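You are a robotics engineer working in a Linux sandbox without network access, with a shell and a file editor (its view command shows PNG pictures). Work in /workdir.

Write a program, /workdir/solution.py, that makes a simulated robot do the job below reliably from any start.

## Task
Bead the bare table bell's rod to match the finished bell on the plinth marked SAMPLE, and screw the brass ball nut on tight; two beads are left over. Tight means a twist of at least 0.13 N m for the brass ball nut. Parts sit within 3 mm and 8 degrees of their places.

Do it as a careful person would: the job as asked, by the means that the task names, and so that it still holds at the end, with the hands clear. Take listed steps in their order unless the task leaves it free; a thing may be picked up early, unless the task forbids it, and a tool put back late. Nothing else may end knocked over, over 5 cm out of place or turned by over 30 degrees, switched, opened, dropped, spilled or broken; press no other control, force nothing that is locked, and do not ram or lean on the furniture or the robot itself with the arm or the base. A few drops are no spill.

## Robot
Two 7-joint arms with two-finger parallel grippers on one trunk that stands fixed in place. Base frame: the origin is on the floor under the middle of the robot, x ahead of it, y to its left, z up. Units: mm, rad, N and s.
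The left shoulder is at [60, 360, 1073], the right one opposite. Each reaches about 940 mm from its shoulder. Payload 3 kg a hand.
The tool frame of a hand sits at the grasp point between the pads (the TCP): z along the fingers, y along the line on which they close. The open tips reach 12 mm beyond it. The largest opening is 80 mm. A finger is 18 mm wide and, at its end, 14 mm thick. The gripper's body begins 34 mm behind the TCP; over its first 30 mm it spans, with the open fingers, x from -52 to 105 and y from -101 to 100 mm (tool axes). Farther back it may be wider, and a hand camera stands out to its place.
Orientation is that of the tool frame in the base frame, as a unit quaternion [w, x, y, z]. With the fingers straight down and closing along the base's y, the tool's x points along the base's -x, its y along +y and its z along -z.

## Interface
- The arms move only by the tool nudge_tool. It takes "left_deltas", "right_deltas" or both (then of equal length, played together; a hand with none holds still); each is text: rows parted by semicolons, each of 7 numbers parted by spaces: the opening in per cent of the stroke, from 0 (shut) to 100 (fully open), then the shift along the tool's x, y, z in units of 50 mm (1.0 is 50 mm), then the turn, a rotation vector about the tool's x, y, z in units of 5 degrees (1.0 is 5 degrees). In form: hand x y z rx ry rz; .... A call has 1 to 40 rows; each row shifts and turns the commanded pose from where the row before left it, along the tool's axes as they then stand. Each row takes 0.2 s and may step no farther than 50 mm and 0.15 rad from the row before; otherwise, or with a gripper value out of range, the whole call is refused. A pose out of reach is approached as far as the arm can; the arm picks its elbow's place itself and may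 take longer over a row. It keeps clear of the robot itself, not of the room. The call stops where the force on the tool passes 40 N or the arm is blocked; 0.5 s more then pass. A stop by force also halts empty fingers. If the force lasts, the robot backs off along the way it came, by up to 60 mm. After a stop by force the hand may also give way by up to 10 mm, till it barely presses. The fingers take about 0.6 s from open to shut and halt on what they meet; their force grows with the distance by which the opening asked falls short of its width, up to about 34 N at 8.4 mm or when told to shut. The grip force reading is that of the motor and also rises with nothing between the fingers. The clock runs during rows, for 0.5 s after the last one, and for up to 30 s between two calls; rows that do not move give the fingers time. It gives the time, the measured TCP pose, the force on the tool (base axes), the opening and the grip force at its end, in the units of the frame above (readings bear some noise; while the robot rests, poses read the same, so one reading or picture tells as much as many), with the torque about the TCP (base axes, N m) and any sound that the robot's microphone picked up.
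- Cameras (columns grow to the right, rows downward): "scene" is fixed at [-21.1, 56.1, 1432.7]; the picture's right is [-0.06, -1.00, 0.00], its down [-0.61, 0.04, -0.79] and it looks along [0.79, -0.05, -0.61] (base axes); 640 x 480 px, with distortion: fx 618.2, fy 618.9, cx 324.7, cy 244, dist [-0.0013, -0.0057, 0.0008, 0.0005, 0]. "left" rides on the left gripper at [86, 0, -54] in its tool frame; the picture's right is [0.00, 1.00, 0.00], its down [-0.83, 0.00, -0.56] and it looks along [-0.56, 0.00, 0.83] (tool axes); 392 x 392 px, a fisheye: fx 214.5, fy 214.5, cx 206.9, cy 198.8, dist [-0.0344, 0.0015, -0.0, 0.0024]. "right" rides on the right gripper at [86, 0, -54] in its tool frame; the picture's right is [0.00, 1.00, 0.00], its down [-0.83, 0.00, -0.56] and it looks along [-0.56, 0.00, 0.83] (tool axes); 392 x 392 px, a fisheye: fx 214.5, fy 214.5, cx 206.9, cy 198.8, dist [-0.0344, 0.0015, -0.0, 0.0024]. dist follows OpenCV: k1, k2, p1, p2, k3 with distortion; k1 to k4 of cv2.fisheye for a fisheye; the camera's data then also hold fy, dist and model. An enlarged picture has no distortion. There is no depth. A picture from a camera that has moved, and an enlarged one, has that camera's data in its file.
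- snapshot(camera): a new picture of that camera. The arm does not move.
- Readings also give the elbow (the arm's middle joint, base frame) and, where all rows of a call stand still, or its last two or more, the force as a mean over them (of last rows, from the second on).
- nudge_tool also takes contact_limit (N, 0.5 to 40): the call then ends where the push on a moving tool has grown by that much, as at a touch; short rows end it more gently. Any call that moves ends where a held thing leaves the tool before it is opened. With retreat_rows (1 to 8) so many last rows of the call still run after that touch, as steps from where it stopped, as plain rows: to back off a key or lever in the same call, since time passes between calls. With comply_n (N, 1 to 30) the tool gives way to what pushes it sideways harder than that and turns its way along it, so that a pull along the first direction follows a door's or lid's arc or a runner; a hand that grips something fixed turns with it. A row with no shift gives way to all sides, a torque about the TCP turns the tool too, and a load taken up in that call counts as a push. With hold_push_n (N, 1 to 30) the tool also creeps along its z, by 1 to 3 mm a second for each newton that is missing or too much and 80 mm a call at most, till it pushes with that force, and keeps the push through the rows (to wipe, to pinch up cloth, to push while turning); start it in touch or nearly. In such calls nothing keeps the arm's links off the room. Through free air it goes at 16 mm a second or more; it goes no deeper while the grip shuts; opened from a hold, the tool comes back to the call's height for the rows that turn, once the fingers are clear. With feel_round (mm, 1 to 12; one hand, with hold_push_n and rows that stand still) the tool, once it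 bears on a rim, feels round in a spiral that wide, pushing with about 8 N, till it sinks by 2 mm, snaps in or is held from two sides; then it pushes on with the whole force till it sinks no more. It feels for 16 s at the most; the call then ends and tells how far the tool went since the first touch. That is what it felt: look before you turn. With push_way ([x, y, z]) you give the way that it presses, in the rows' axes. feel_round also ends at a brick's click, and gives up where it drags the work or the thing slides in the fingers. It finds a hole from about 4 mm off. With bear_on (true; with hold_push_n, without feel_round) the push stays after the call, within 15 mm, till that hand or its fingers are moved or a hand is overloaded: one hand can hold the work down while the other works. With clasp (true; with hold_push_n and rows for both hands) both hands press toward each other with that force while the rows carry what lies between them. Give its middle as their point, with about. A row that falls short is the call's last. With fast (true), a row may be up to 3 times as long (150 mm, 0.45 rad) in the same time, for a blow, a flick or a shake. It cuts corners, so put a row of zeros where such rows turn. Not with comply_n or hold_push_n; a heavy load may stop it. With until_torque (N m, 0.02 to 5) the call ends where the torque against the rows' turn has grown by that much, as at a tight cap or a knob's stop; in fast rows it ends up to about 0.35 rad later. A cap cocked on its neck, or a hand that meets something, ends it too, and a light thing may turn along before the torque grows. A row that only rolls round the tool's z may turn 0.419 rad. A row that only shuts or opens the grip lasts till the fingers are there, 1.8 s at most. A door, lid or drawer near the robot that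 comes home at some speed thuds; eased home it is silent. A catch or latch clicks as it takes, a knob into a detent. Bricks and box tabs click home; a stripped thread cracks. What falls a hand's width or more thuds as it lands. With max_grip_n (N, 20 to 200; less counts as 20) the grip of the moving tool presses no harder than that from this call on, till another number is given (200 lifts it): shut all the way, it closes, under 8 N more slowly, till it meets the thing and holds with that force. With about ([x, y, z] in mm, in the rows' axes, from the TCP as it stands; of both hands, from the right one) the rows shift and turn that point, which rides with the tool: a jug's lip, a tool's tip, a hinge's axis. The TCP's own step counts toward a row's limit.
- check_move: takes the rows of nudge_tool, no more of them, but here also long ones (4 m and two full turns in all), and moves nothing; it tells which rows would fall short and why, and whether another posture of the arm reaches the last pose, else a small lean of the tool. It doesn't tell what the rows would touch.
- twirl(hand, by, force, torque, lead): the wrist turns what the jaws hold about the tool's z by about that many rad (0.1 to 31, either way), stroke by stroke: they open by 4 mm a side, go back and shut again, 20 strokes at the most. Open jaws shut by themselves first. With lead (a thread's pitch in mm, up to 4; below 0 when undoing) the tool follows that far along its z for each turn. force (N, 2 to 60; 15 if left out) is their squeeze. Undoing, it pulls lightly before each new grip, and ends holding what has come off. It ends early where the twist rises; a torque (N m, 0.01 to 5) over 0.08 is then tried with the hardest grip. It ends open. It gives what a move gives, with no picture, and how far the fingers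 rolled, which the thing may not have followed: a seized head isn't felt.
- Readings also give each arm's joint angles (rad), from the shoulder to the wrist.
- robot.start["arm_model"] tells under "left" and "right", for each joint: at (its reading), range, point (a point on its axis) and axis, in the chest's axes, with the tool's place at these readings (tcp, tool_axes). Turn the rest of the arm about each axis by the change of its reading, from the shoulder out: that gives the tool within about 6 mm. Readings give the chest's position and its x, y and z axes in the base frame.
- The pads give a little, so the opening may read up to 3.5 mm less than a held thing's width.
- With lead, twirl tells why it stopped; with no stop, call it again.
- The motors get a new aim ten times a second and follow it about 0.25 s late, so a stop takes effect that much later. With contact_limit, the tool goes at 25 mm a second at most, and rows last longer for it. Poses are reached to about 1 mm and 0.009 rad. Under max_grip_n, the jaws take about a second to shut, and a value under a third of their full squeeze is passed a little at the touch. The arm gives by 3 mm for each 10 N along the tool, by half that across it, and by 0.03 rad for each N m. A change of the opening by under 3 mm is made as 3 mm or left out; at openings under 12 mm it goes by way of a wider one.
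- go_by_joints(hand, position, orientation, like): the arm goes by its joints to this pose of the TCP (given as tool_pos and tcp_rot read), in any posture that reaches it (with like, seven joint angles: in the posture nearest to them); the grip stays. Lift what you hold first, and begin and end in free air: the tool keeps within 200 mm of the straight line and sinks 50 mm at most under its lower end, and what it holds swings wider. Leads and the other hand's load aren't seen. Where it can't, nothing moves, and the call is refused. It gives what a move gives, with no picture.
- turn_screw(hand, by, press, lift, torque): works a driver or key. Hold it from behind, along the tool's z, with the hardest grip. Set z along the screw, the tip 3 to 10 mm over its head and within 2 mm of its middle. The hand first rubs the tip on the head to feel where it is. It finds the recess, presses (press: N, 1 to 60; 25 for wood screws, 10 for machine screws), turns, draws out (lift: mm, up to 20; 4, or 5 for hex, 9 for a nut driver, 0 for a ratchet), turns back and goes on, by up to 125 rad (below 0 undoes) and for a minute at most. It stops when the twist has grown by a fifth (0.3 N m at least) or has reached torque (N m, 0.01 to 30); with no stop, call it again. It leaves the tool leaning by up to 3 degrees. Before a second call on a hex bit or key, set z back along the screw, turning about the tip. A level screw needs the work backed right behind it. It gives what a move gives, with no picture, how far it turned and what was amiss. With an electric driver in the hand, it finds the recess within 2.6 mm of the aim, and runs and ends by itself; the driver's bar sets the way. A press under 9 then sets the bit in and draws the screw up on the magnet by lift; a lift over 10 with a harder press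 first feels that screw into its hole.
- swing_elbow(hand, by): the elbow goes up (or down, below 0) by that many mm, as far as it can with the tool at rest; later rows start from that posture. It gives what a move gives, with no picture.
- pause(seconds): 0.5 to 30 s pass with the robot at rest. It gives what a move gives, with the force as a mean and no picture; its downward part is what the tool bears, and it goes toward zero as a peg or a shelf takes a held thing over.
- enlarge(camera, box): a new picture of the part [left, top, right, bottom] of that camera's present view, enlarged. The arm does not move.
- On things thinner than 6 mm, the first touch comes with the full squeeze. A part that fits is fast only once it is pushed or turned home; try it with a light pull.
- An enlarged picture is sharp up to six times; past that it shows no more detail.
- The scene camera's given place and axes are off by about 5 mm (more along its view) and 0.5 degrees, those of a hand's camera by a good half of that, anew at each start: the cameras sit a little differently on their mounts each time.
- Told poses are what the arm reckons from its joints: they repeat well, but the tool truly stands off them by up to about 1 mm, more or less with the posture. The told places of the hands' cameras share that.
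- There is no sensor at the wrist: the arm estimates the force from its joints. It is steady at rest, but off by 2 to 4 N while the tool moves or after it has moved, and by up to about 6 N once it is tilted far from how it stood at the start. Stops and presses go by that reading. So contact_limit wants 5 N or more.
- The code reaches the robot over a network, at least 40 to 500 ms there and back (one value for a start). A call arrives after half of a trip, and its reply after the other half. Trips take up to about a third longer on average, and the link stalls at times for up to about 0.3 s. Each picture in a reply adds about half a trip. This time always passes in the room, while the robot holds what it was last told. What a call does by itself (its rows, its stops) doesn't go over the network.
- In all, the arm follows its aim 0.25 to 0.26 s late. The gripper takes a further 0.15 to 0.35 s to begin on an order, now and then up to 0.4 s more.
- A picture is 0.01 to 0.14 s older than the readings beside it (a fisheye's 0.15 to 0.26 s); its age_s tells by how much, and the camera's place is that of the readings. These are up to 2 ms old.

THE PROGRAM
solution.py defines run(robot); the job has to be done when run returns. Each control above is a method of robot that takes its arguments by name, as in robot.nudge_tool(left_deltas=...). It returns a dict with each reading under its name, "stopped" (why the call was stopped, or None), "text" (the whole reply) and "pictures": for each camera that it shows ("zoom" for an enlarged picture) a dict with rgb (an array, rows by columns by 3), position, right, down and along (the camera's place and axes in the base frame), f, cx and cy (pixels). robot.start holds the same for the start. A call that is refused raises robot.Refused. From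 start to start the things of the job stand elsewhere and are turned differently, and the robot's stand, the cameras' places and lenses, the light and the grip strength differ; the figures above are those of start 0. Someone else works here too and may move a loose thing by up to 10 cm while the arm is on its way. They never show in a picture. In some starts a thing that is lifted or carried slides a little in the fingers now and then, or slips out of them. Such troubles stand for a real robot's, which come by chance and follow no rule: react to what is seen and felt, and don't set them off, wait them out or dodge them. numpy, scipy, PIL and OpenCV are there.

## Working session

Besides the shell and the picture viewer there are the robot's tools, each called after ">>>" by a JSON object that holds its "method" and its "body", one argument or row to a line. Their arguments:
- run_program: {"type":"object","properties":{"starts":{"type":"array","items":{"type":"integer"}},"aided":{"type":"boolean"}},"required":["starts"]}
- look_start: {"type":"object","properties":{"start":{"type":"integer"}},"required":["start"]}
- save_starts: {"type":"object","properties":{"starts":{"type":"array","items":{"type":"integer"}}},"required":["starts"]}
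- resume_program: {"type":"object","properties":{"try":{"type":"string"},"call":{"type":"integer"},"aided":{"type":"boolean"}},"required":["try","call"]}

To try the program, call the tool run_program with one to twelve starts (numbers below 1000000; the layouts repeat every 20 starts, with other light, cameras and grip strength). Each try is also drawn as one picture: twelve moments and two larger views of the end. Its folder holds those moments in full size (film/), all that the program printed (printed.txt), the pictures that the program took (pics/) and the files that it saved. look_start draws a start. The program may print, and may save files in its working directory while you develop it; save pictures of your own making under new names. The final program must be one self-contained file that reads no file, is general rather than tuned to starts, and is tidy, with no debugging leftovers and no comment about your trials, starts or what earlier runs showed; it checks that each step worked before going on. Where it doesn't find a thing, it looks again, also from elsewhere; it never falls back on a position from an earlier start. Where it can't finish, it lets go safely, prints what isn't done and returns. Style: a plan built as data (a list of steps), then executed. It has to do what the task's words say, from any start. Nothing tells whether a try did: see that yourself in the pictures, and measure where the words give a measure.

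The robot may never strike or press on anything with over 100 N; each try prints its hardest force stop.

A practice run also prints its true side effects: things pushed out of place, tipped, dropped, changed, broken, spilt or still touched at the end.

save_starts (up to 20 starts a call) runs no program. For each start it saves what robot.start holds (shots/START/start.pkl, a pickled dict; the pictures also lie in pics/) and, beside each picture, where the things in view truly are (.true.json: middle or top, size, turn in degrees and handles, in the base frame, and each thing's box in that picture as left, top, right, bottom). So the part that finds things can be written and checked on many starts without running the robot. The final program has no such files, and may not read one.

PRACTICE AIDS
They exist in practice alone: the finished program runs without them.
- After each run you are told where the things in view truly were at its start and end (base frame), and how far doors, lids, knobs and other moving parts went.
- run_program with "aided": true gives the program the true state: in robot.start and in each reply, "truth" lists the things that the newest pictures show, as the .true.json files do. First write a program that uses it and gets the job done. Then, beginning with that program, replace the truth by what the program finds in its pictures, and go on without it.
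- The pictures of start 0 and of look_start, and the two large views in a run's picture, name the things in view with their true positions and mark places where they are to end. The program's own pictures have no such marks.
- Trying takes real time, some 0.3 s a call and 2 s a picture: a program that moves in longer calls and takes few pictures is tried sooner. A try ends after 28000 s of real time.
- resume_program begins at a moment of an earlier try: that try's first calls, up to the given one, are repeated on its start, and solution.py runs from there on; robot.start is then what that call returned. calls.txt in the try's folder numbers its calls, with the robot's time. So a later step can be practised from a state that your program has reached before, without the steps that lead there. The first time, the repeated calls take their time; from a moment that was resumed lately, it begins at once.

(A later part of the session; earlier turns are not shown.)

View /workdir/v/m.png

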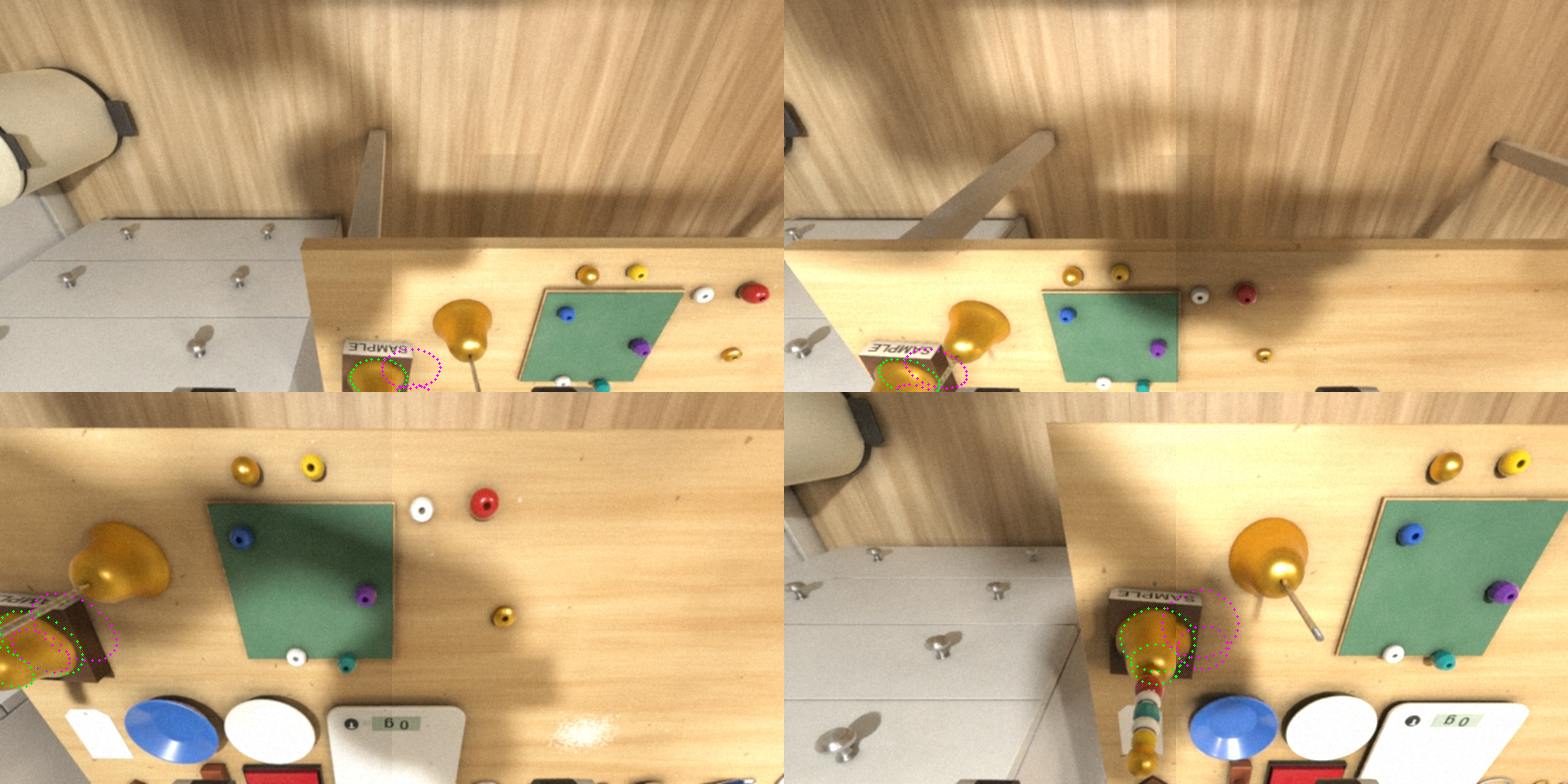

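```bash
cd /workdir; wc -l src/*.py; cat src/a_core.py src/b_view.py
```

```text
  295 src/a_core.py
  119 src/b_view.py
  215 src/c_parts.py
  305 src/d_scene.py
  100 src/e_poses.py
  510 src/f_job.py
 1544 total
"""Bead the bare table bell like the sample and screw its ball nut on tight.

Units are mm, degrees, N and N m; places are in the robot's base frame.
"""
from collections import namedtuple
from dataclasses import dataclass, field, replace
from functools import cache, cached_property
from itertools import accumulate, dropwhile, groupby, pairwise, permutations, product

import cv2
import numpy as np
from scipy.optimize import least_squares
from scipy.spatial.transform import Rotation

# ---------------------------------------------------------------- geometry

UP = np.array([0.0, 0.0, 1.0])
Pose = namedtuple("Pose", "pos yaw tilt", defaults=(0.0,))


class Trouble(Exception):
    """A step could not be done."""


def unit(v):
    return v / np.maximum(np.linalg.norm(v, axis=-1, keepdims=True), 1e-9)


def at(place, z):
    """The point above or below a place, at height z."""
    return np.array([place[0], place[1], z], float)


def at_height(pose, z):
    """The pose above or below this one, at height z."""
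    return pose._replace(pos=at(pose.pos, z))


def apart(a, b):
    """Horizontal distance between two places."""
    return float(np.hypot(a[0] - b[0], a[1] - b[1]))


def heading(yaw):
    return np.array([np.cos(np.radians(yaw)), np.sin(np.radians(yaw)), 0.0])


def bearing(v):
    return float(np.degrees(np.arctan2(v[1], v[0])))


def wrap(angle):
    return (angle + 180.0) % 360.0 - 180.0


def between(a, b):
    """Angle between two unit vectors."""
    return float(np.degrees(np.arccos(np.clip(a @ b, -1, 1))))


def basis(axis):
    """A rotation matrix whose third column is the axis."""
    x = unit(np.cross([0.0, 1.0, 0.0] if abs(axis[1]) < 0.9 else [1.0, 0.0, 0.0], axis))
    return np.column_stack([x, np.cross(axis, x), axis])


def attitude(yaw, tilt=0.0):
    """Tool orientation: fingers down, the camera looking toward yaw; a tilt above 0 lifts the camera."""
    ahead, cos, sin = heading(yaw), np.cos(np.radians(tilt)), np.sin(np.radians(tilt))
    return np.column_stack([sin * UP - cos * ahead, heading(yaw + 90.0), -sin * ahead - cos * UP])


def grid(centre, reach, pitch):
    steps = np.arange(-reach, reach + pitch / 2, pitch)
    return centre + np.stack(np.meshgrid(steps, steps, [0.0], indexing="ij"), axis=-1).reshape(-1, 3)


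def lattice(xs, ys, zs, pitch):
    axes = [np.linspace(low, high, int(np.ceil(abs(high - low) / pitch)) + 1) for low, high in (xs, ys, zs)]
    return np.stack(np.meshgrid(*axes), axis=-1).reshape(-1, 3)


def ramp(x, zero, one):
    """0 at zero, 1 at one, linear in between."""
    return np.clip((x - zero) / (one - zero), 0.0, 1.0)


def bell_curve(x, width):
    return np.exp(-0.5 * (x / width) ** 2)


# ---------------------------------------------------------------- hands

STROKE = 80.0
FINGER_TIP = 12.0
LOOKOUT = 975.0  # at this height a hand passes over everything on the table
SHOULDER = np.array([60.0, -360.0, 1073.0])  # this and what follows is of the right arm; the left is its mirror image
PARKING = np.array([380.0, -520.0, 1080.0])
PARKED_JOINTS = [-0.46, -0.6, 0.0, 2.6, 0.0, 1.1, -0.46]
ARM_LENGTH = 700.0  # from the shoulder to the wrist
EASY_REACH = 760.0  # from the shoulder to where the fingers can point straight down
WRIST_BACK, WRIST_RADIUS = 210.0, 57.0  # the wrist's housing, as balls that lie so far behind the TCP,
WRIST_BALLS = [[88, 0, 0], [88, -35, 0], [88, 45, 0], [88, 85, 0], [45, -15, 0], [0, 0, 0]]  # toward shoulder and trunk
WRIST_MIDDLE = 45.0  # yaw, from the arm's bearing, halfway between the wrist's stops
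WRIST_PLAY = 152.0
CAMERA_PLACE = np.array([86.0, 0.0, -54.0])
CAMERA_AXES = Rotation.from_euler("YZ", [-34.26, 90.0], degrees=True).as_matrix()


class Link:
    """The robot and its latest readings."""

    def __init__(self, robot):
        self.robot = robot
        self.reply = robot.start

    def call(self, control, **arguments):
        self.reply = getattr(self.robot, control)(**arguments)
        return self.reply


class Hand:
    """One arm with its gripper and camera."""

    def __init__(self, link, side):
        self.link, self.side = link, side
        self.mirror = 1.0 if side == "right" else -1.0
        self.shoulder = SHOULDER * [1.0, self.mirror, 1.0]
        self.parked = Pose(PARKING * [1.0, self.mirror, 1.0], 0.0)
        self.opening = STROKE
        self.bias = np.zeros(3)  # from the arm's readings to the finer pose that comes with a picture
        self.yaw = 0.0
        self.moved = False
        self.lens = link.robot.start["pictures"][side]
        self.mount = np.zeros(6)  # the camera's true shift (mm) and turn (rad) from its told place
        self.aimed = False
        self.casts = []
        self.held = None  # the part in the fingers, in the tool's frame
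        self.taken = None  # the pose in which it was taken
        self.blocked = []  # poses that the fingers did not get down to

    def read(self, name):
        return np.array(self.link.reply[f"{self.side}_{name}"], float)

    @property
    def pos(self):
        return self.read("tool_pos") + self.bias

    @property
    def rot(self):
        return Rotation.from_quat(np.roll(self.read("tcp_rot"), -1)).as_matrix()

    @property
    def width(self):
        return float(self.read("width"))

    @property
    def pose(self):
        rot = self.rot
        yaw = self.yaw + wrap(bearing(rot[:, 1]) - 90.0 - self.yaw)
        return Pose(self.pos, yaw, float(np.degrees(np.arctan2(rot[2, 0], -rot[2, 2]))))

    def span(self, place):
        return apart(place, self.shoulder)

    def strain(self, pose):
        """From 0 to 1 as the yaw nears the wrist's stops, where the elbow begins to swing aside."""
        return ramp(abs(pose.yaw - self.middle_yaw(pose.pos)), 105.0, 150.0)

    def wrist(self, pose):
        """Where the middles of the wrist's balls may be in that pose; the first one is the joint."""
        along = attitude(pose.yaw, pose.tilt)[:, 2]
        back = pose.pos - WRIST_BACK * along
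        side = unit(np.cross(along, self.shoulder - back))
        swings = np.outer([0.0, -1.0, 1.0], UP) * (15.0 + 25.0 * self.strain(pose))
        balls = np.concatenate(WRIST_BALLS @ Rotation.from_rotvec(swings, degrees=True).as_matrix())
        return back + balls @ [np.cross(side, along), self.mirror * side, along]

    def stretch(self, pose):
        """The longest that the arm gets on its way down to the pose."""
        return max(np.linalg.norm(self.wrist(end)[0] - self.shoulder) for end in (pose, at_height(pose, LOOKOUT)))

    def middle_yaw(self, place):
        return bearing(place - self.shoulder) + self.mirror * WRIST_MIDDLE

    def wrist_yaw(self, place, yaw):
        """The yaw as the wrist can take it at that place, or None."""
        middle = self.middle_yaw(place)
        return middle + wrap(yaw - middle) if abs(wrap(yaw - middle)) <= WRIST_PLAY else None

    def rows(self, poses, step, turn):
        """Rows that lead from the measured pose through the poses."""
        rows, start, pos, rot = [], self.pose, self.pos, self.rot
        for goal in poses:
            way = np.subtract(goal.pos, start.pos)
            angle = np.hypot(goal.yaw - start.yaw, goal.tilt - start.tilt)
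            count = int(max(1, np.ceil(np.linalg.norm(way) / step), np.ceil(angle / turn)))
            for share in np.arange(1, count + 1) / count:
                new_pos = start.pos + share * way
                new_rot = attitude(start.yaw + share * (goal.yaw - start.yaw),
                                   start.tilt + share * (goal.tilt - start.tilt))
                twist = Rotation.from_matrix(rot.T @ new_rot).as_rotvec(degrees=True)
                rows.append([*(rot.T @ (new_pos - pos)), *twist])
                pos, rot = new_pos, new_rot
            start = goal
        return rows

    def deltas(self, rows):
        """Rows of shifts (mm) and turns (degrees) as the robot takes them."""
        grip = 100.0 * self.opening / STROKE
        scaled = np.array(rows, float) / [50, 50, 50, 5, 5, 5]
        return {f"{self.side}_deltas": "; ".join(" ".join(f"{v:.5f}" for v in (grip, *row)) for row in scaled)}

    def nudge(self, rows, turn=0.0, **options):
        """Play rows that change the yaw by turn; returns why they were stopped, or None."""
        for first in range(0, len(rows), 40):
            if stopped := self.link.call("nudge_tool", **self.deltas(rows[first:first + 40]), **options)["stopped"]:
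                break
        self.moved = True
        self.yaw += turn / 2
        self.yaw = self.pose.yaw
        return stopped

    def reaches(self, *poses):
        rows = self.rows(poses, 100.0, 25.0)
        return len(rows) <= 40 and "fall short" not in self.link.robot.check_move(**self.deltas(rows))["text"]

    def reaches_down(self, pose):
        return self.reaches(at_height(pose, LOOKOUT), pose)

    def move(self, *poses, touch=None, step=40.0):
        """Go through the poses, with touch only until the push grows by that much; returns a stop's reason."""
        options = {"contact_limit": touch} if touch else {}
        return self.nudge(self.rows(poses, step, 7.0), poses[-1].yaw - self.yaw, **options)

    def go(self, *poses, **options):
        """Move, where a stop means trouble."""
        if stopped := self.move(*poses, **options):
            raise Trouble(f"the {self.side} hand was stopped: {stopped}")

    def rise(self):
        pose = self.pose
        if pose.pos[2] < LOOKOUT - 5.0:
            self.go(at_height(pose, LOOKOUT), step=25.0)

    def travel(self, pose):
        """Go up, over everything, and to a pose that is as high."""
        self.rise()
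        aside = np.cross(heading(bearing(self.pos - self.shoulder)), self.read("elbow") - self.shoulder)[2]
        if (self.held is None and abs(aside) > 80.0) or not self.reaches(pose):
            self.straighten()
            if not self.reaches(pose):
                raise Trouble(f"the {self.side} hand cannot reach {pose.pos.round()}")
        self.go(pose)

    def straighten(self):
        """Go by the joints to the parking place: an elbow that has swung aside comes back on top."""
        parked = self.parked
        self.go(self.pose._replace(pos=at(self.pos + 60.0 * unit(parked.pos - self.pos), max(self.pos[2], LOOKOUT + 65.0))))
        stopped = self.link.call("go_by_joints", hand=self.side, position=parked.pos.tolist(),
                                 orientation=[0.0, 0.0, 1.0, 0.0], like=PARKED_JOINTS)["stopped"]
        self.moved, self.yaw = True, parked.yaw
        if stopped:
            raise Trouble(f"the {self.side} hand was stopped: {stopped}")

    def settle(self, pose, within=0.3):
        """Work off the last fraction of a millimetre."""
        for _ in range(5):
            if apart(self.pos, pose.pos) <= within and abs(self.pos[2] - pose.pos[2]) <= 0.7:
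                break
            self.go(pose)

    def grip(self, opening):
        self.opening = float(np.clip(opening, 0.0, STROKE))
        self.nudge([[0.0] * 6])

    def picture(self, point, radius):
        """An enlarged picture of what lies within radius of the point."""
        rot, lens = self.rot, self.lens
        x, y, z = (rot @ CAMERA_AXES).T @ (point - self.pos - rot @ CAMERA_PLACE)
        off = np.arctan2(np.hypot(x, y), z)
        off *= 1.0 + sum(k * off ** (2 * i + 2) for i, k in enumerate(lens["dist"]))
        middle = np.array([lens["cx"], lens["cy"]]) + lens["f"] * off * unit(np.array([x, y]))
        size = len(lens["rgb"])
        half = int(np.clip(lens["f"] * np.arctan2(radius, np.linalg.norm([x, y, z])), size / 12 + 1, size / 4))
        u, v = np.clip(middle, half, size - half).astype(int).tolist()
        return self.enlarge([u - half, v - half, u + half, v + half])

    def enlarge(self, box):
        if self.moved:
            self.link.call("pause", seconds=0.8)
            self.moved = False
        view = View(self.link.robot.enlarge(camera=self.side, box=box)["pictures"]["zoom"], self)
        self.bias = view.tool_pos - self.read("tool_pos")
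        return view


# ---------------------------------------------------------------- pictures

WOOD_HUE = 34.0
WOOD_BRIGHTNESS = [0.0, 0.40, 0.60, 0.75, 0.85, 0.93, 1.0]
WOOD_SATURATION = [0.55, 0.53, 0.47, 0.41, 0.32, 0.20, 0.10]
HUES = {"red": (-14, 15, 0.45), "teal": (138, 198, 0.3), "blue": (204, 250, 0.25), "purple": (262, 325, 0.25)}


def wood_gains(rgb):
    """The channel gains that give the picture's wood its usual colour, as a list that is empty without wood."""
    image = rgb[::4, ::4].astype(np.float32) / 255.0
    hue, saturation, _ = np.moveaxis(cv2.cvtColor(image, cv2.COLOR_RGB2HSV), -1, 0)
    level = image.mean(axis=-1)
    wood = (hue > 20) & (hue < 48) & (saturation > 0.32) & (saturation < 0.7) & (level > 0.25) & (level < 0.7)
    if wood.mean() < 0.15:
        return []
    usual = 1.0 - np.outer(np.interp(level[wood], WOOD_BRIGHTNESS, WOOD_SATURATION), [0.0, 1.0 - WOOD_HUE / 60, 1.0])
    gains = np.percentile(usual * image[wood][:, :1] / image[wood], 60, axis=0)
    return [gains / gains.min()]


class View:
    """An enlarged picture from a hand's camera."""

    def __init__(self, picture, hand):
        self.rgb = picture["rgb"]
        self.f, self.middle = picture["f"], np.array([picture["cx"], picture["cy"]], float)
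        self.told_place = np.array(picture["position"], float)
        self.told_axes = np.column_stack([picture[k] for k in ("right", "down", "along")]).astype(float)
        self.tool_rot = self.told_axes @ CAMERA_AXES.T
        self.tool_pos = self.told_place - self.tool_rot @ CAMERA_PLACE
        self.remount(hand.mount)
        hand.casts += wood_gains(self.rgb)
        self.gains = np.median(hand.casts, axis=0) if hand.casts else np.ones(3)

    def remount(self, mount):
        self.place = self.told_place + self.told_axes @ mount[:3]
        self.axes = self.told_axes @ Rotation.from_rotvec(mount[3:]).as_matrix()

    def pixels(self, points):
        local = (points - self.place) @ self.axes
        return local[..., :2] / np.maximum(local[..., 2:], 1e-3) * self.f + self.middle

    def shows(self, points, margin=0.0):
        uv = self.pixels(points)
        return ((uv >= margin) & (uv <= len(self.rgb) - 1 - margin)).all(axis=-1)

    def sample(self, image, points):
        """The image's values where the points appear."""
        uv = np.clip(self.pixels(points), -9, 2 * len(self.rgb)).astype(np.float32).reshape(-1, 2)
        table = np.concatenate([uv, np.zeros((256 - len(uv) % 256, 2), np.float32)]).reshape(-1, 256, 2)
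        values = cv2.remap(image, table, None, cv2.INTER_LINEAR, borderMode=cv2.BORDER_REPLICATE)
        return values.reshape(-1, *image.shape[2:])[:len(uv)].reshape(points.shape[:-1] + image.shape[2:])

    def across(self, points):
        """Two unit vectors square to the line of sight at each point."""
        sight = unit(points - self.place)
        side = unit(np.cross(self.axes[:, 1], sight))
        return side, np.cross(sight, side)

    @cached_property
    def smooth(self):
        return cv2.GaussianBlur(np.minimum(self.rgb * self.gains / 255.0, 1.0).astype(np.float32), (0, 0), 0.9)

    @cached_property
    def tones(self):
        """Log brightness and two tints: things differ in these more than shadows do."""
        r, g, b = np.moveaxis(self.smooth, -1, 0)
        level = (r + g + b) / 3 + 0.08
        return np.dstack([0.6 * np.log(level), 1.2 * (r - g) / level, 1.2 * (g - b) / level])

    @cached_property
    def colours(self):
        """For each colour's name, how far each pixel has it, from 0 to 1."""
        hue, saturation, _ = np.moveaxis(cv2.cvtColor(self.smooth, cv2.COLOR_RGB2HSV), -1, 0)
        hue = (hue + 30.0) % 360.0 - 30.0
        level = self.smooth.mean(axis=-1)

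        def hues(low, high):
            return ramp(hue, low - 4, low + 2) * ramp(hue, high + 4, high - 2)

        rich = saturation / np.interp(level, WOOD_BRIGHTNESS, WOOD_SATURATION)
        lit = ramp(level, 0.04, 0.08)
        maps = {name: hues(low, high) * ramp(saturation, least - 0.1, least + 0.05) * lit
                for name, (low, high, least) in HUES.items()}
        maps["gold"] = hues(28, 60) * ramp(rich, 1.22, 1.42) * lit
        maps["white"] = ramp(rich, 0.78, 0.58) * ramp(level, 0.16, 0.28) * (1 - hues(80, 330) * ramp(saturation, 0.1, 0.2))
        maps["felt"] = hues(76, 132) * ramp(saturation, 0.1, 0.18) * ramp(saturation, 0.6, 0.5)
        maps["wood"] = hues(24, 66) * ramp(rich, 0.55, 0.75) * ramp(rich, 1.42, 1.22)
        return {name: image.astype(np.float32) for name, image in maps.items()}

    def ring(self, colour, points, radius, count=12):
        """The mean of a colour on a ring round each point."""
        side, down = self.across(points)
        turns = np.linspace(0, 2 * np.pi, count, endpoint=False)
        ring = points[:, None] + radius * (np.cos(turns)[:, None] * side[:, None] + np.sin(turns)[:, None] * down[:, None])
        return self.sample(self.colours[colour], ring).mean(axis=1)

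    def spot(self, kind, points):
        """How much each point looks like the middle of such a part: its colour inside and not around."""
        inside = self.ring(kind.colour, points, 0.5 * kind.radius, 8) + self.ring(kind.colour, points, 0.75 * kind.radius)
        return inside / 2 - self.ring(kind.colour, points, 1.25 * kind.radius, 16)

    def edges(self, points, normals, reach):
        """For each point, the offset along its normal of the best edge within reach, and that edge's strength."""
        pixel = np.linalg.norm(points[0] - self.place) / self.f
        pitch = max(0.7 * pixel, reach / 16)
        offsets = np.arange(-int(reach / pitch) - 3, int(reach / pitch) + 4) * pitch
        tones = self.sample(self.tones, points[:, None] + offsets[:, None] * normals[:, None])
        steps = np.linalg.norm(tones[:, 4:] + tones[:, 3:-1] - tones[:, 1:-3] - tones[:, :-4], axis=-1) / 2
        offsets, rows = offsets[2:-2], np.arange(len(points))
        peaks = (steps[:, 1:-1] >= steps[:, :-2]) & (steps[:, 1:-1] >= steps[:, 2:])
        best = 1 + np.argmax(peaks * np.sqrt(steps[:, 1:-1]) * bell_curve(offsets[1:-1], 0.8 * reach), axis=1)
        before, top, after = (steps[rows, best + k] for k in (-1, 0, 1))
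        shift = np.clip(0.5 * (after - before) / np.maximum(2 * top - before - after, 1e-6), -1, 1)
        strength = ramp(top, 0.015, 0.12) * peaks[rows, best - 1] * self.shows(points, 2)
        return offsets[best] + shift * pitch, strength
```

```bash
cd /workdir; cat src/c_parts.py src/d_scene.py
```

```text
# ---------------------------------------------------------------- the parts and how they lie

TABLE = 760.0
BOARD_TOP = TABLE + 8.0
UPRIGHT = 14.0  # a part that leans less than this is standing
BORE, MOUTH, COUNTERSINK = 3.25, 3.9, 0.8  # a hole's radius inside and at the face, and the depth between


@dataclass(frozen=True, eq=False)
class Kind:
    """A turned part: its profile as (radius, height) about its middle, and the ends that have a hole."""
    name: str
    colour: str
    profile: tuple
    ends: tuple = (-1, 1)
    reversible: bool = True

    @cached_property
    def radius(self):
        return max(r for r, _ in self.profile)

    @cached_property
    def foot(self):
        return -self.profile[0][1]

    @cached_property
    def height(self):
        return self.profile[-1][1] + self.foot

    @cached_property
    def skin(self):
        return np.concatenate([circle(r, z, 36) for r, z in self.profile])

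    def end(self, side):
        return self.profile[0 if side < 0 else -1][1]

    def depth(self, axis):
        """How far it reaches below its middle with its axis so."""
        return max(r * np.hypot(axis[0], axis[1]) - z * axis[2] for r, z in self.profile)


def circle(radius, z, count):
    turns = np.linspace(0, 2 * np.pi, count, endpoint=False)
    return np.column_stack([radius * np.cos(turns), radius * np.sin(turns), np.full(count, z)])


def ball(radius, low, high):
    angles = np.linspace(np.arcsin(low / radius), np.arcsin(high / radius), 13)
    return tuple(zip(radius * np.cos(angles), radius * np.sin(angles)))


def barrel(radius, end_radius, height):
    half = np.sqrt(radius ** 2 - end_radius ** 2)
    return tuple((r, z * height / 2 / half) for r, z in ball(radius, -half, half))


FACETED = ((5.9, -10.0), (10.3, -3.6), (10.3, 3.6), (5.9, 10.0))
COLLAR = Kind("brass collar", "gold", ((11.0, -5.0), (11.0, 0.5), (10.2, 2.0), (8.0, 3.9), (4.5, 5.0)), reversible=False)
RED = Kind("red bead", "red", barrel(12.7, 5.5, 22.0))
WHITE = Kind("white disc", "white", barrel(10.5, 8.7, 10.0))
TEAL = Kind("teal bead", "teal", FACETED)
PURPLE = Kind("purple bead", "purple", FACETED)
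YELLOW = Kind("yellow bead", "gold", barrel(9.3, 6.1, 15.0))
BLUE = Kind("blue bead", "blue", barrel(9.3, 6.1, 15.0))
NUT = Kind("ball nut", "gold", ball(11.0, -9.0, 11.0), ends=(-1,), reversible=False)
BEADS = (COLLAR, RED, WHITE, WHITE, TEAL, PURPLE, YELLOW, BLUE)
THREADED = len(BEADS) - 2
KINDS = (*dict.fromkeys(BEADS), NUT)


@dataclass
class Part:
    """A part as seen: where its middle is, where its axis points and how well that fits the pictures."""
    kind: Kind
    centre: np.ndarray
    axis: np.ndarray = field(default_factory=UP.copy)
    edge: float = 0.0  # the share of its outline that lies on edges
    hole: float = 0.0  # above 0 where the views show the hole that they should, below 0 where it is missing

    @property
    def score(self):
        return self.edge + self.hole

    @property
    def bottom(self):
        return self.centre[2] - self.kind.depth(self.axis)

    def place(self, points):
        return self.centre + points @ basis(self.axis).T

    def breadth(self, direction):
        along = self.axis @ direction
        return round(sum(self.kind.depth([np.sqrt(max(1 - along ** 2, 0.0)), 0.0, side * along]) for side in (-1, 1)), 1)

    def outline(self, view, count=48):
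        """Evenly spaced points on the outline that the view has of the part."""
        skin = self.place(self.kind.skin)
        uv = view.pixels(skin).astype(np.float32)
        hull = cv2.convexHull(uv, returnPoints=False)[:, 0]
        hull = np.append(hull, hull[0])
        run = np.append(0.0, np.cumsum(np.linalg.norm(np.diff(uv[hull], axis=0), axis=1)))
        marks = np.linspace(0, run[-1], count, endpoint=False)
        return np.column_stack([np.interp(marks, run, skin[hull, k]) for k in range(3)])

    def open_end(self, view):
        """The rim of the hole that the view looks into and how much that counts, or None."""
        for side in self.kind.ends:
            facing = side * self.axis @ unit(view.place - self.centre - self.kind.end(side) * self.axis)
            if facing > 0.2:
                radius, sunk = (BORE, COUNTERSINK) if facing > 0.75 else (MOUTH, 0.0)
                return self.place(circle(radius, self.kind.end(side) - side * sunk, 16)), min(1.0, 1.6 * facing)
        return None


def outward(loop, view):
    """Normals of a closed curve, square to the line of sight."""
    normals = unit(np.cross(loop - view.place, np.roll(loop, -1, axis=0) - np.roll(loop, 1, axis=0)))
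    return normals * np.sign(np.sum(normals * (loop - loop.mean(axis=0))))


def solve(blocks, spreads):
    """Robust least squares over blocks of (rows, values, weights); spreads keep each unknown near zero."""
    rows, values, weights = (np.concatenate(column) for column in zip(*blocks))
    trust = weights
    for scale in (0.8, 0.4, 0.25, 0.2):
        normal = rows.T @ (rows * trust[:, None]) / 0.5 ** 2 + np.diag(1.0 / np.square(spreads))
        answer = np.linalg.solve(normal, rows.T @ (trust * values) / 0.5 ** 2)
        trust = weights / (1 + ((rows @ answer - values) / scale) ** 2)
    return answer


def refine(part, views, reaches, turning=True, spread=(5.0, 5.0, 5.0), hidden=None):
    """Move the part till its outline and its hole's rim lie on the views' edges; scores the result.

    The spread tells how far it may move along each of the first view's tool axes.
    """
    axes = views[0].tool_rot
    for reach in reaches:
        frame, blocks, curves = basis(part.axis), [], []
        for number, view in enumerate(views):
            for inner, (loop, weight) in enumerate(filter(None, [(part.outline(view), 1.0), part.open_end(view)])):
                normals = outward(loop, view)
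                offsets, strength = view.edges(loop, normals, reach)
                seen = np.full(len(loop), True) if hidden is None else ~hidden(loop, view)
                rows = np.zeros((len(loop), 7 + 2 * len(views)))
                rows[:, :3] = normals @ axes
                rows[:, 3:5] = np.cross(loop - part.centre, normals) @ frame[:, :2]
                rows[:, 5 + inner] = 1.0
                rows[:, 7 + 2 * number:9 + 2 * number] = normals @ np.column_stack(view.across(part.centre))
                blocks.append((rows, offsets, weight * strength * seen / (1 + inner)))
                curves.append((inner, view, loop, weight, strength, seen))
        slack = 0.3 if len(views) > 1 else 1e-3
        step = solve(blocks, [*spread, *[0.3 if turning else 1e-5] * 2, 0.05, 0.1, *[slack] * (2 * len(views))])
        turn = Rotation.from_rotvec(frame[:, :2] @ step[3:5])
        part = Part(part.kind, part.centre + axes @ step[:3], turn.apply(part.axis))
    for (rows, offsets, _), (inner, view, loop, weight, strength, seen) in zip(blocks, curves):
        on_edges = (strength * bell_curve(rows @ step - offsets, 0.25))[seen].sum() / max(seen.sum(), 1)
        if inner:
            part.hole += weight * (0.3 * darkness(view, loop.mean(axis=0), frame) + 0.3 * on_edges - 0.2) / len(views)
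        else:
            part.edge += on_edges / len(views)
    return part


def darkness(view, middle, frame):
    """How much darker than its surroundings a hole at that place is, from -1 to 1."""
    inside, around = (view.sample(view.tones, middle + circle(r, 0.0, 12) @ frame.T)[:, 0] for r in (1.9, 4.6))
    return float(np.clip(np.median(around - inside) / 0.2, -1, 1))


def spot_near(kind, views, guess, reach, rises=(0.0,)):
    """The likeliest middle of such a part near the guess, so much above or below it, and its score."""
    points = np.concatenate([grid(guess + rise * UP, reach, 1.2) for rise in rises])
    scores = np.mean([view.spot(kind, points) * view.shows(points, 8) for view in views], axis=0)
    best = np.argmax(scores - 0.1 * np.linalg.norm(points - guess, axis=1) / reach)
    close = (scores > 0.9 * scores[best]) & (np.linalg.norm(points - points[best], axis=1) < 6)
    return (points[close].mean(axis=0) if close.any() else guess), float(scores[best])


def directions(count):
    """Unit vectors spread evenly from straight up to straight down."""
    z = np.linspace(1, -1, count)
    turns = 2.39996 * np.arange(count)
    return np.column_stack([np.sqrt(1 - z * z) * np.cos(turns), np.sqrt(1 - z * z) * np.sin(turns), z])


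def hanging(part):
    """How far a part seems to hang over the table or the board, whichever is nearer."""
    return min((part.bottom - floor for floor in (TABLE, BOARD_TOP)), key=abs)


def credit(part):
    """A part's score, less for one that hangs in the air and more for one that stands; a nut lies higher on its round."""
    standing = (between(part.axis, UP) < 1.0) * (ramp(hanging(part), 1.2, 0.0) if part.kind is NUT else 1.0)
    return part.score - 0.1 * ramp(abs(hanging(part)), 2.5, 6.0) + 0.06 * standing


def steadied(part):
    """A part that seems to rest on the table or the board does so exactly, and one that nearly stands does stand."""
    if between(part.axis, UP) < UPRIGHT / 2:
        part = replace(part, axis=UP.copy())
    return replace(part, centre=part.centre - hanging(part) * UP) if abs(hanging(part)) < 3.5 else part


def fit(kind, views, centre):
    """The pose of such a part near centre that suits the views best."""
    axes = directions(80)[:44 if kind.reversible else None]
    seeds = sorted((refine(Part(kind, centre, axis), views, (2.0, 1.2)) for axis in axes), key=credit)[-5:]
    standing = refine(Part(kind, centre), views, (2.0, 1.5, 1.0, 0.8, 0.8), turning=False)
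    part = max(standing, *(refine(seed, views, (1.5, 1.0, 0.8, 0.8)) for seed in seeds), key=credit)
    if kind.reversible and part.axis[2] < 0:
        part.axis = -part.axis
    return part


# ---------------------------------------------------------------- where the hands' cameras really sit

PADS = CAMERA_AXES.T @ ([2.0, 0.0, -3.0] - CAMERA_PLACE)  # the point between the open pads, in the camera's axes


def pad_edges(view, side):
    """Two edges of an open finger's black pad, each as points and its direction, in the base frame."""
    run = np.linspace(0.0, 1.0, 10)[:, None]
    lines = (([9.0, 49.0, -4.0], [0.0, 0.0, 11.0]), ([-7.0, 47.0, -7.0], [14.0, 0.0, 0.0]))
    return [(view.tool_pos + (np.multiply(first, [1, side, 1]) + run * way) @ view.tool_rot.T, view.tool_rot @ way)
            for first, way in lines]


def camera_shift(views):
    """The camera's shift, and its turn about the line to the pads, by a view of each open finger; or None."""
    edges = []
    for side, view in zip((-1, 1), views):
        for points, way in pad_edges(view, side):
            normals = unit(np.cross(points - view.place, way))
            edges.append((view, points, normals * np.sign(side * normals[0] @ view.tool_rot[:, 1])))
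    steps = np.arange(-10.0, 10.1, 0.8)
    shifts = np.stack(np.meshgrid(steps, steps, steps), axis=-1).reshape(-1, 1, 3)
    contrast = [np.median(view.sample(view.tones, points + 0.9 * normals - shifts)[..., 0]
                          - view.sample(view.tones, points - 0.9 * normals - shifts)[..., 0], axis=1)
                for view, points, normals in edges]
    fits = np.minimum(contrast, 0.2).sum(axis=0)
    shift = shifts[np.argmax(fits - 1e-3 * np.linalg.norm(shifts[:, 0], axis=1)), 0]
    line, roll = views[0].told_axes @ unit(PADS), 0.0
    for reach in (1.5, 0.8, 0.5, 0.4):
        blocks = []
        for view, points, normals in edges:
            swing = np.cross(line, points - view.place)
            rows = np.column_stack([normals, np.sum(normals * swing, axis=1)])
            blocks.append((rows, *view.edges(points - shift - roll * swing, normals, reach)))
        step = solve(blocks, [5.0, 5.0, 5.0, 0.05])
        shift, roll = shift - step[:3], roll - step[3]
    if min(np.median(block[2]) for block in blocks) < 0.5 or max(np.median(abs(block[1])) for block in blocks) > 0.25:
        return None
    return np.concatenate([views[0].told_axes.T @ shift, roll * unit(PADS)])


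def camera_mount(views, bead, by_pads):
    """The camera's whole shift and turn, by what the pads told and views of a standing bead from all round; or None."""
    parts = [refine(Part(bead.kind, spot_near(bead.kind, [view], bead.centre, 18.0)[0]), [view], (2.0, 1.2, 0.8, 0.8),
                    turning=False, spread=(5.0, 5.0, 0.02)) for view in views]
    seen = [view.pixels(part.centre) for view, part in zip(views, parts)]

    def mount(turn):
        return np.concatenate([by_pads[:3] - np.cross(turn, PADS), turn])

    def misses(unknown):
        turn, centre = unknown[:3], at(unknown[3:], bead.centre[2])
        for view in views:
            view.remount(mount(turn))
        return np.concatenate([(view.pixels(centre) - uv) * np.linalg.norm(centre - view.place) / view.f
                               for view, uv in zip(views, seen)] + [20.0 * turn, [(turn - by_pads[3:]) @ PADS]])

    best = least_squares(misses, [0.0, 0.0, 0.0, *bead.centre[:2]])
    if min(part.edge for part in parts) < 0.5 or min(part.hole for part in parts) < 0.1 or abs(best.fun).max() > 0.8:
        return None
    return mount(best.x[:3])


# ---------------------------------------------------------------- what stands on the table

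FIELD = (np.array([580.0, 0.0, 0.0]), 440.0)  # middle and half side of the square that is searched
BOARD_SIDE = 165.0
PLINTH_TOP = TABLE + 26.0
BELL = ((38.0, 0.0), (37.0, 3.0), (32.5, 10.0), (28.0, 17.0), (25.3, 28.0), (23.3, 42.0), (20.0, 49.0), (12.0, 54.0))
BELL_BODY = Kind("bell", "gold", BELL, ends=())
BELL_HEIGHT = 56.0
BEADED_BELL = BELL + tuple((13.0, z) for z in np.linspace(BELL_HEIGHT, 164.0, 13))
ROD_TIP = TABLE + 151.0


def covers(profile, foot, points, view, margin):
    """Whether the view shows a turned body that stands at foot where the points appear."""
    sight, offset = view.place - points, points - foot
    return np.any([np.linalg.norm(offset[..., :2] + sight[..., :2] / sight[..., 2:] * (z - offset[..., 2:]), axis=-1)
                   < radius + margin for radius, z in profile], axis=0)


def coloured(views, colour, points):
    """Those of the points at which some view has that colour."""
    found = [view.shows(points) & (view.sample(cv2.blur(view.colours[colour], (11, 11)), points) > 0.3) for view in views]
    return points[np.any(found, axis=0)]


def peaks(points, scores, least, spacing):
    """The best points with their scores, best first, no two nearer than spacing."""
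    found = []
    while len(points) and scores.max() >= least:
        best = np.argmax(scores)
        found.append((points[best], float(scores[best])))
        others = np.linalg.norm((points - points[best])[:, :2], axis=1) > spacing
        points, scores = points[others], scores[others]
    return found


def bell_scores(views, feet):
    """How well a bell on each of these places suits the views that show it."""
    inside = feet[:, None] + np.concatenate([circle(34.0, 2.0, 16), circle(19.0, 42.0, 8)])
    around = feet[:, None] + np.concatenate([circle(42.0, 0.0, 24), circle(28.0, 42.0, 12)])
    total, count = np.zeros((2, len(feet)))
    for view in views:
        gold, shown = view.colours["gold"], view.shows(inside).all(axis=1)
        beside = ~covers(BELL, feet[:, None], around, view, 2.0)
        total += shown * (view.sample(gold, inside).mean(axis=1) - (view.sample(gold, around) * beside).sum(axis=1)
                          / beside.sum(axis=1))
        count += shown
    return total / np.maximum(count, 1)


def bell_foot(views, guess):
    """Where a bell near the guess stands, by its outline."""
    views = [view for view in views if view.shows(guess, 20)]
    return refine(Part(BELL_BODY, guess), views, (6.0, 4.0, 2.5, 1.5), False, (5.0, 5.0, 0.02)).centre if views else guess


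def bell_peaks(views, middle, reach):
    """Places near the middle, and at its height, where a bell may stand, with their scores."""
    feet = coloured(views, "gold", grid(middle + 25.0 * UP, reach, 4.0)) - 25.0 * UP
    return [(bell_foot(views, foot), score) for foot, score in peaks(feet, bell_scores(views, feet), 0.35, 60.0)]


def find_bells(views):
    """The feet of the bell on the table and of the one on the plinth, or None."""
    low, high = (bell_peaks(views, at(FIELD[0], z), FIELD[1]) for z in (TABLE, PLINTH_TOP))
    pairs = [(a[1] + b[1], a[0], b[0]) for a in low for b in high if apart(a[0], b[0]) > 75.0]
    return max(pairs, key=lambda pair: pair[0])[1:] if pairs else None


def find_board(views):
    """The felt board's corners, or None."""
    cells = grid(at(FIELD[0], BOARD_TOP), FIELD[1], 1.5)
    cells = cells.reshape(2 * (round(np.sqrt(len(cells))),) + (3,))
    shown = [view.shows(cells) for view in views]
    felt = sum(view.sample(view.colours["felt"], cells) * seen for view, seen in zip(views, shown))
    mask = (felt > 0.45 * np.maximum(sum(shown), 1)).astype(np.uint8)
    count, labels, sizes, _ = cv2.connectedComponentsWithStats(cv2.morphologyEx(mask, cv2.MORPH_OPEN, np.ones((5, 5))))
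    if count < 2:
        return None
    largest = labels == 1 + np.argmax(sizes[1:, cv2.CC_STAT_AREA])
    middle, sides, turn = cv2.minAreaRect(cells[largest][:, :2].astype(np.float32))
    return cv2.boxPoints((middle, (BOARD_SIDE, BOARD_SIDE), turn)) if abs(np.subtract(sides, 158.0)).max() < 12.0 else None


@dataclass(eq=False)
class Sighting:
    """A place where a part of one of these kinds seems to lie."""
    kinds: list
    place: np.ndarray
    score: float = 1.0


def sight_parts(views, bells):
    """Whatever looks like a loose part in the views, likeliest first."""
    sightings = []
    for colour in dict.fromkeys(kind.colour for kind in KINDS):
        kinds = [kind for kind in KINDS if kind.colour == colour]
        points = np.concatenate([coloured(views, colour, grid(at(FIELD[0], z), FIELD[1], 2.5))
                                 for z in TABLE + np.array([6.0, 11.0, 16.0, 22.0])])
        shown = np.array([view.shows(points, 12) & ~np.any([covers(BEADED_BELL, foot, points, view, 2.0) for foot in bells],
                                                           axis=0) for view in views])
        scores = np.max([sum(view.spot(kind, points) * seen for view, seen in zip(views, shown)) for kind in kinds], axis=0)
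        found = peaks(points, scores / (shown.sum(axis=0) + 0.5), 0.22, 17.0)
        sightings += [Sighting(kinds, place, score) for place, score in found[:2 + 2 * len(kinds)]]
    return sorted(sightings, key=lambda sighting: -sighting.score)


def find_rod(views, guess, bare):
    """The rod's tip, by the outline of so much of its length, or None."""
    rod = Part(Kind("rod", "white", ((2.45, -bare), (2.45, -1.0), (1.5, 0.0)), ends=()), at(guess, ROD_TIP))

    def covered(points, _):
        return points[:, 2] < ROD_TIP - bare + 0.5

    shifts, scores = np.concatenate([grid(rise * UP, 6.0, 0.3) for rise in np.linspace(-2.5, 1.5, 9)]), 0.0
    for view in views:
        loop = rod.outline(view)
        normals = outward(loop, view)[~covered(loop, view)]
        points = loop[~covered(loop, view)] + shifts[:, None]
        steps = np.linalg.norm(view.sample(view.tones, points + 0.3 * normals)
                               - view.sample(view.tones, points - 0.3 * normals), axis=-1)
        scores = scores + (steps / (steps + 0.1)).mean(axis=1)
    rod.centre = rod.centre + shifts[np.argmax(scores)]
    rod = refine(rod, views, (0.6, 0.5), turning=False, spread=(1.0, 1.0, 1.0), hidden=covered)
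    return rod.centre if rod.edge > 0.45 else None


def stacked(kinds, foot):
    """Such parts as they sit on the rod of a bell, from the bottom up."""
    bases = accumulate((kind.height for kind in kinds), initial=foot[2] + BELL_HEIGHT)
    return [Part(kind, at(foot, base + kind.foot)) for kind, base in zip(kinds, bases)]


def lower_limb(kind, z, view, foot):
    """The height on the rod in front of which the view has the lowest rim of a part whose middle is at z."""
    slope = (view.place[2] - z) / apart(view.place, foot)
    return z + min(height - slope * radius for radius, height in kind.profile)


def band(view, foot, colour, low, high):
    """How far the view has the colour in front of the rod between two heights."""
    points = lattice((0, 0), (-3.5, 3.5), (low, max(high, low + 1.0)), 1.0)
    points = at(foot, 0.0) + points[:, 1:2] * heading(bearing(view.place - foot) + 90.0) + points[:, 2:] * UP
    return float(view.sample(view.colours[colour], points).mean())


def read_beads(views, foot):
    """The likeliest order of the beads under a finished bell's nut, and how well its least likely bead shows."""
    @cache
    def showing(kind, base, upper):
        spans = [(lower_limb(kind, base + kind.foot, view, foot),
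                  lower_limb(upper, base + kind.height + upper.foot, view, foot)) for view in views]
        return np.mean([band(view, foot, kind.colour, *span) for view, span in zip(views, spans)])

    def showings(order):
        bases = accumulate((kind.height for kind in order), initial=foot[2] + BELL_HEIGHT)
        return list(map(showing, order, bases, (*order[1:], NUT)))

    best = max(dict.fromkeys(permutations(BEADS, THREADED)), key=lambda order: sum(showings(order)))
    return best, min(showings(best))


# ---------------------------------------------------------------- keeping the hands clear

CLUTTER = 24  # the height that counts for the unknown things near the parts
BODY = np.concatenate([lattice((-30, 30), (-101, 101), (-100, -34), 16.0),  # palm
                       lattice((-52, -27), (-15, 15), (-88, -46), 10.0),  # box under the palm
                       lattice((30, 95), (-13, 13), (-73, -48), 13.0),  # camera
                       lattice((95, 112), (-13, 13), (-90, -60), 13.0),
                       *(circle(50.0, z, 18) for z in range(-110, -250, -20))])  # wrist


@cache
def fingers(shut, opened):
    """Points of the fingers and of the space that they sweep between two openings."""
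    tip = lattice((-9, 9), (shut / 2, opened / 2 + 14), (-6, FINGER_TIP), 4.5)
    link = lattice((-10, 10), (opened / 2 + 2, opened / 2 + 14), (-34, -6), 7.0)
    link[:, 1] += 0.7 * (-6 - link[:, 2])
    return np.concatenate([points * [1, side, 1] for points in (tip, link) for side in (-1, 1)])


def bare_pixels(view, bells, ignored):
    """1 where the view shows table, felt or one of the ignored parts, 0 where it shows a bell, and -1 elsewhere."""
    def wipe(image, points):
        if view.shows(points).any():
            cv2.fillConvexPoly(image, cv2.convexHull(np.round(np.clip(view.pixels(points), -1e4, 1e4)).astype(np.int32)), 0)

    other = (view.colours["wood"] + view.colours["felt"] < 0.5).astype(np.uint8)
    for part in ignored:
        unhidden = view.sample(view.colours[part.kind.colour], part.place(0.9 * part.kind.skin)) > 0.3
        wipe(other, part.place(part.kind.skin[unhidden]))
    speck = cv2.getStructuringElement(cv2.MORPH_ELLIPSE, (2 * round(2.0 * view.f / (view.place[2] - TABLE)) + 1,) * 2)
    bare = 1.0 - 2.0 * cv2.morphologyEx(other, cv2.MORPH_OPEN, speck).astype(np.float32)
    for foot, rims in product(bells, pairwise(BEADED_BELL)):
        wipe(bare, foot + np.concatenate([circle(radius + 3.0, z, 24) for radius, z in rims]))
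    return bare


class Ground:
    """A map of heights round a place: table, board, bells and whatever else the views cannot see past."""
    CELLS = 401

    def __init__(self, middle, reach, board, bells, views=(), ignored=()):
        self.pitch, self.corner = 2 * reach / (self.CELLS - 1), middle[:2] - reach
        self.tops = (at(bells[0], ROD_TIP), bells[1] + BEADED_BELL[-1][1] * UP)
        cells = grid(at(middle, 0.0), reach, self.pitch).reshape(self.CELLS, self.CELLS, 3)
        self.floor = np.full(cells.shape[:2], TABLE)
        cv2.fillConvexPoly(self.floor, np.round(16 * (board - self.corner)[:, ::-1] / self.pitch).astype(np.int32),
                           BOARD_TOP, shift=4)
        self.heights = self.floor.copy()
        images = [bare_pixels(view, bells, ignored) for view in views]
        for rise in range(4, CLUTTER + 1, 4) if views else ():
            points = cells + (self.floor + rise)[..., None] * UP
            bare = np.array([view.sample(image, points) * view.shows(points) for view, image in zip(views, images)])
            self.heights = np.where((bare.min(axis=0) < 0) & (bare.max(axis=0) <= 0), self.floor + rise + 1, self.heights)
        for foot in bells:
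            distance = np.linalg.norm((cells - foot)[..., :2], axis=-1)
            for (radius, _), (_, z) in pairwise(BEADED_BELL):
                self.heights = np.maximum(self.heights, (distance <= radius) * (foot[2] + z))
        self.levels = np.unique(self.heights)
        gaps = [cv2.distanceTransform((self.heights < level).astype(np.uint8), cv2.DIST_L2, 5) for level in self.levels]
        self.gaps = np.array([*gaps, np.full(cells.shape[:2], reach)]) * self.pitch

    def cell(self, points):
        return tuple(np.clip(np.round((points[..., :2] - self.corner) / self.pitch), 0, self.CELLS - 1).astype(int).T)

    def gap(self, points):
        """The least distance sideways from the points to what stands as high as they; below 0 where they touch it."""
        gaps = self.gaps[np.searchsorted(self.levels, points[:, 2] - 1.0, "right"), *self.cell(points)]
        return float(gaps.min() - 10.0 * np.mean(gaps == 0))

    def room(self, pose, points=BODY):
        """The gap round these points of a hand in that pose."""
        return self.gap(pose.pos + points @ attitude(pose.yaw, pose.tilt).T)

    def allows(self, hand, pose):
        """Whether the arm is long enough for that pose, and its wrist and its hand's body are clear in it."""
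        balls = hand.wrist(pose)
        gap = min(np.linalg.norm(np.maximum(balls - top + 13.0 * UP, [-np.inf, -np.inf, 0.0]), axis=1).min() for top in self.tops)
        return hand.stretch(pose) < ARM_LENGTH and min(gap - 13.0 - WRIST_RADIUS, self.room(pose)) > 4.0
```

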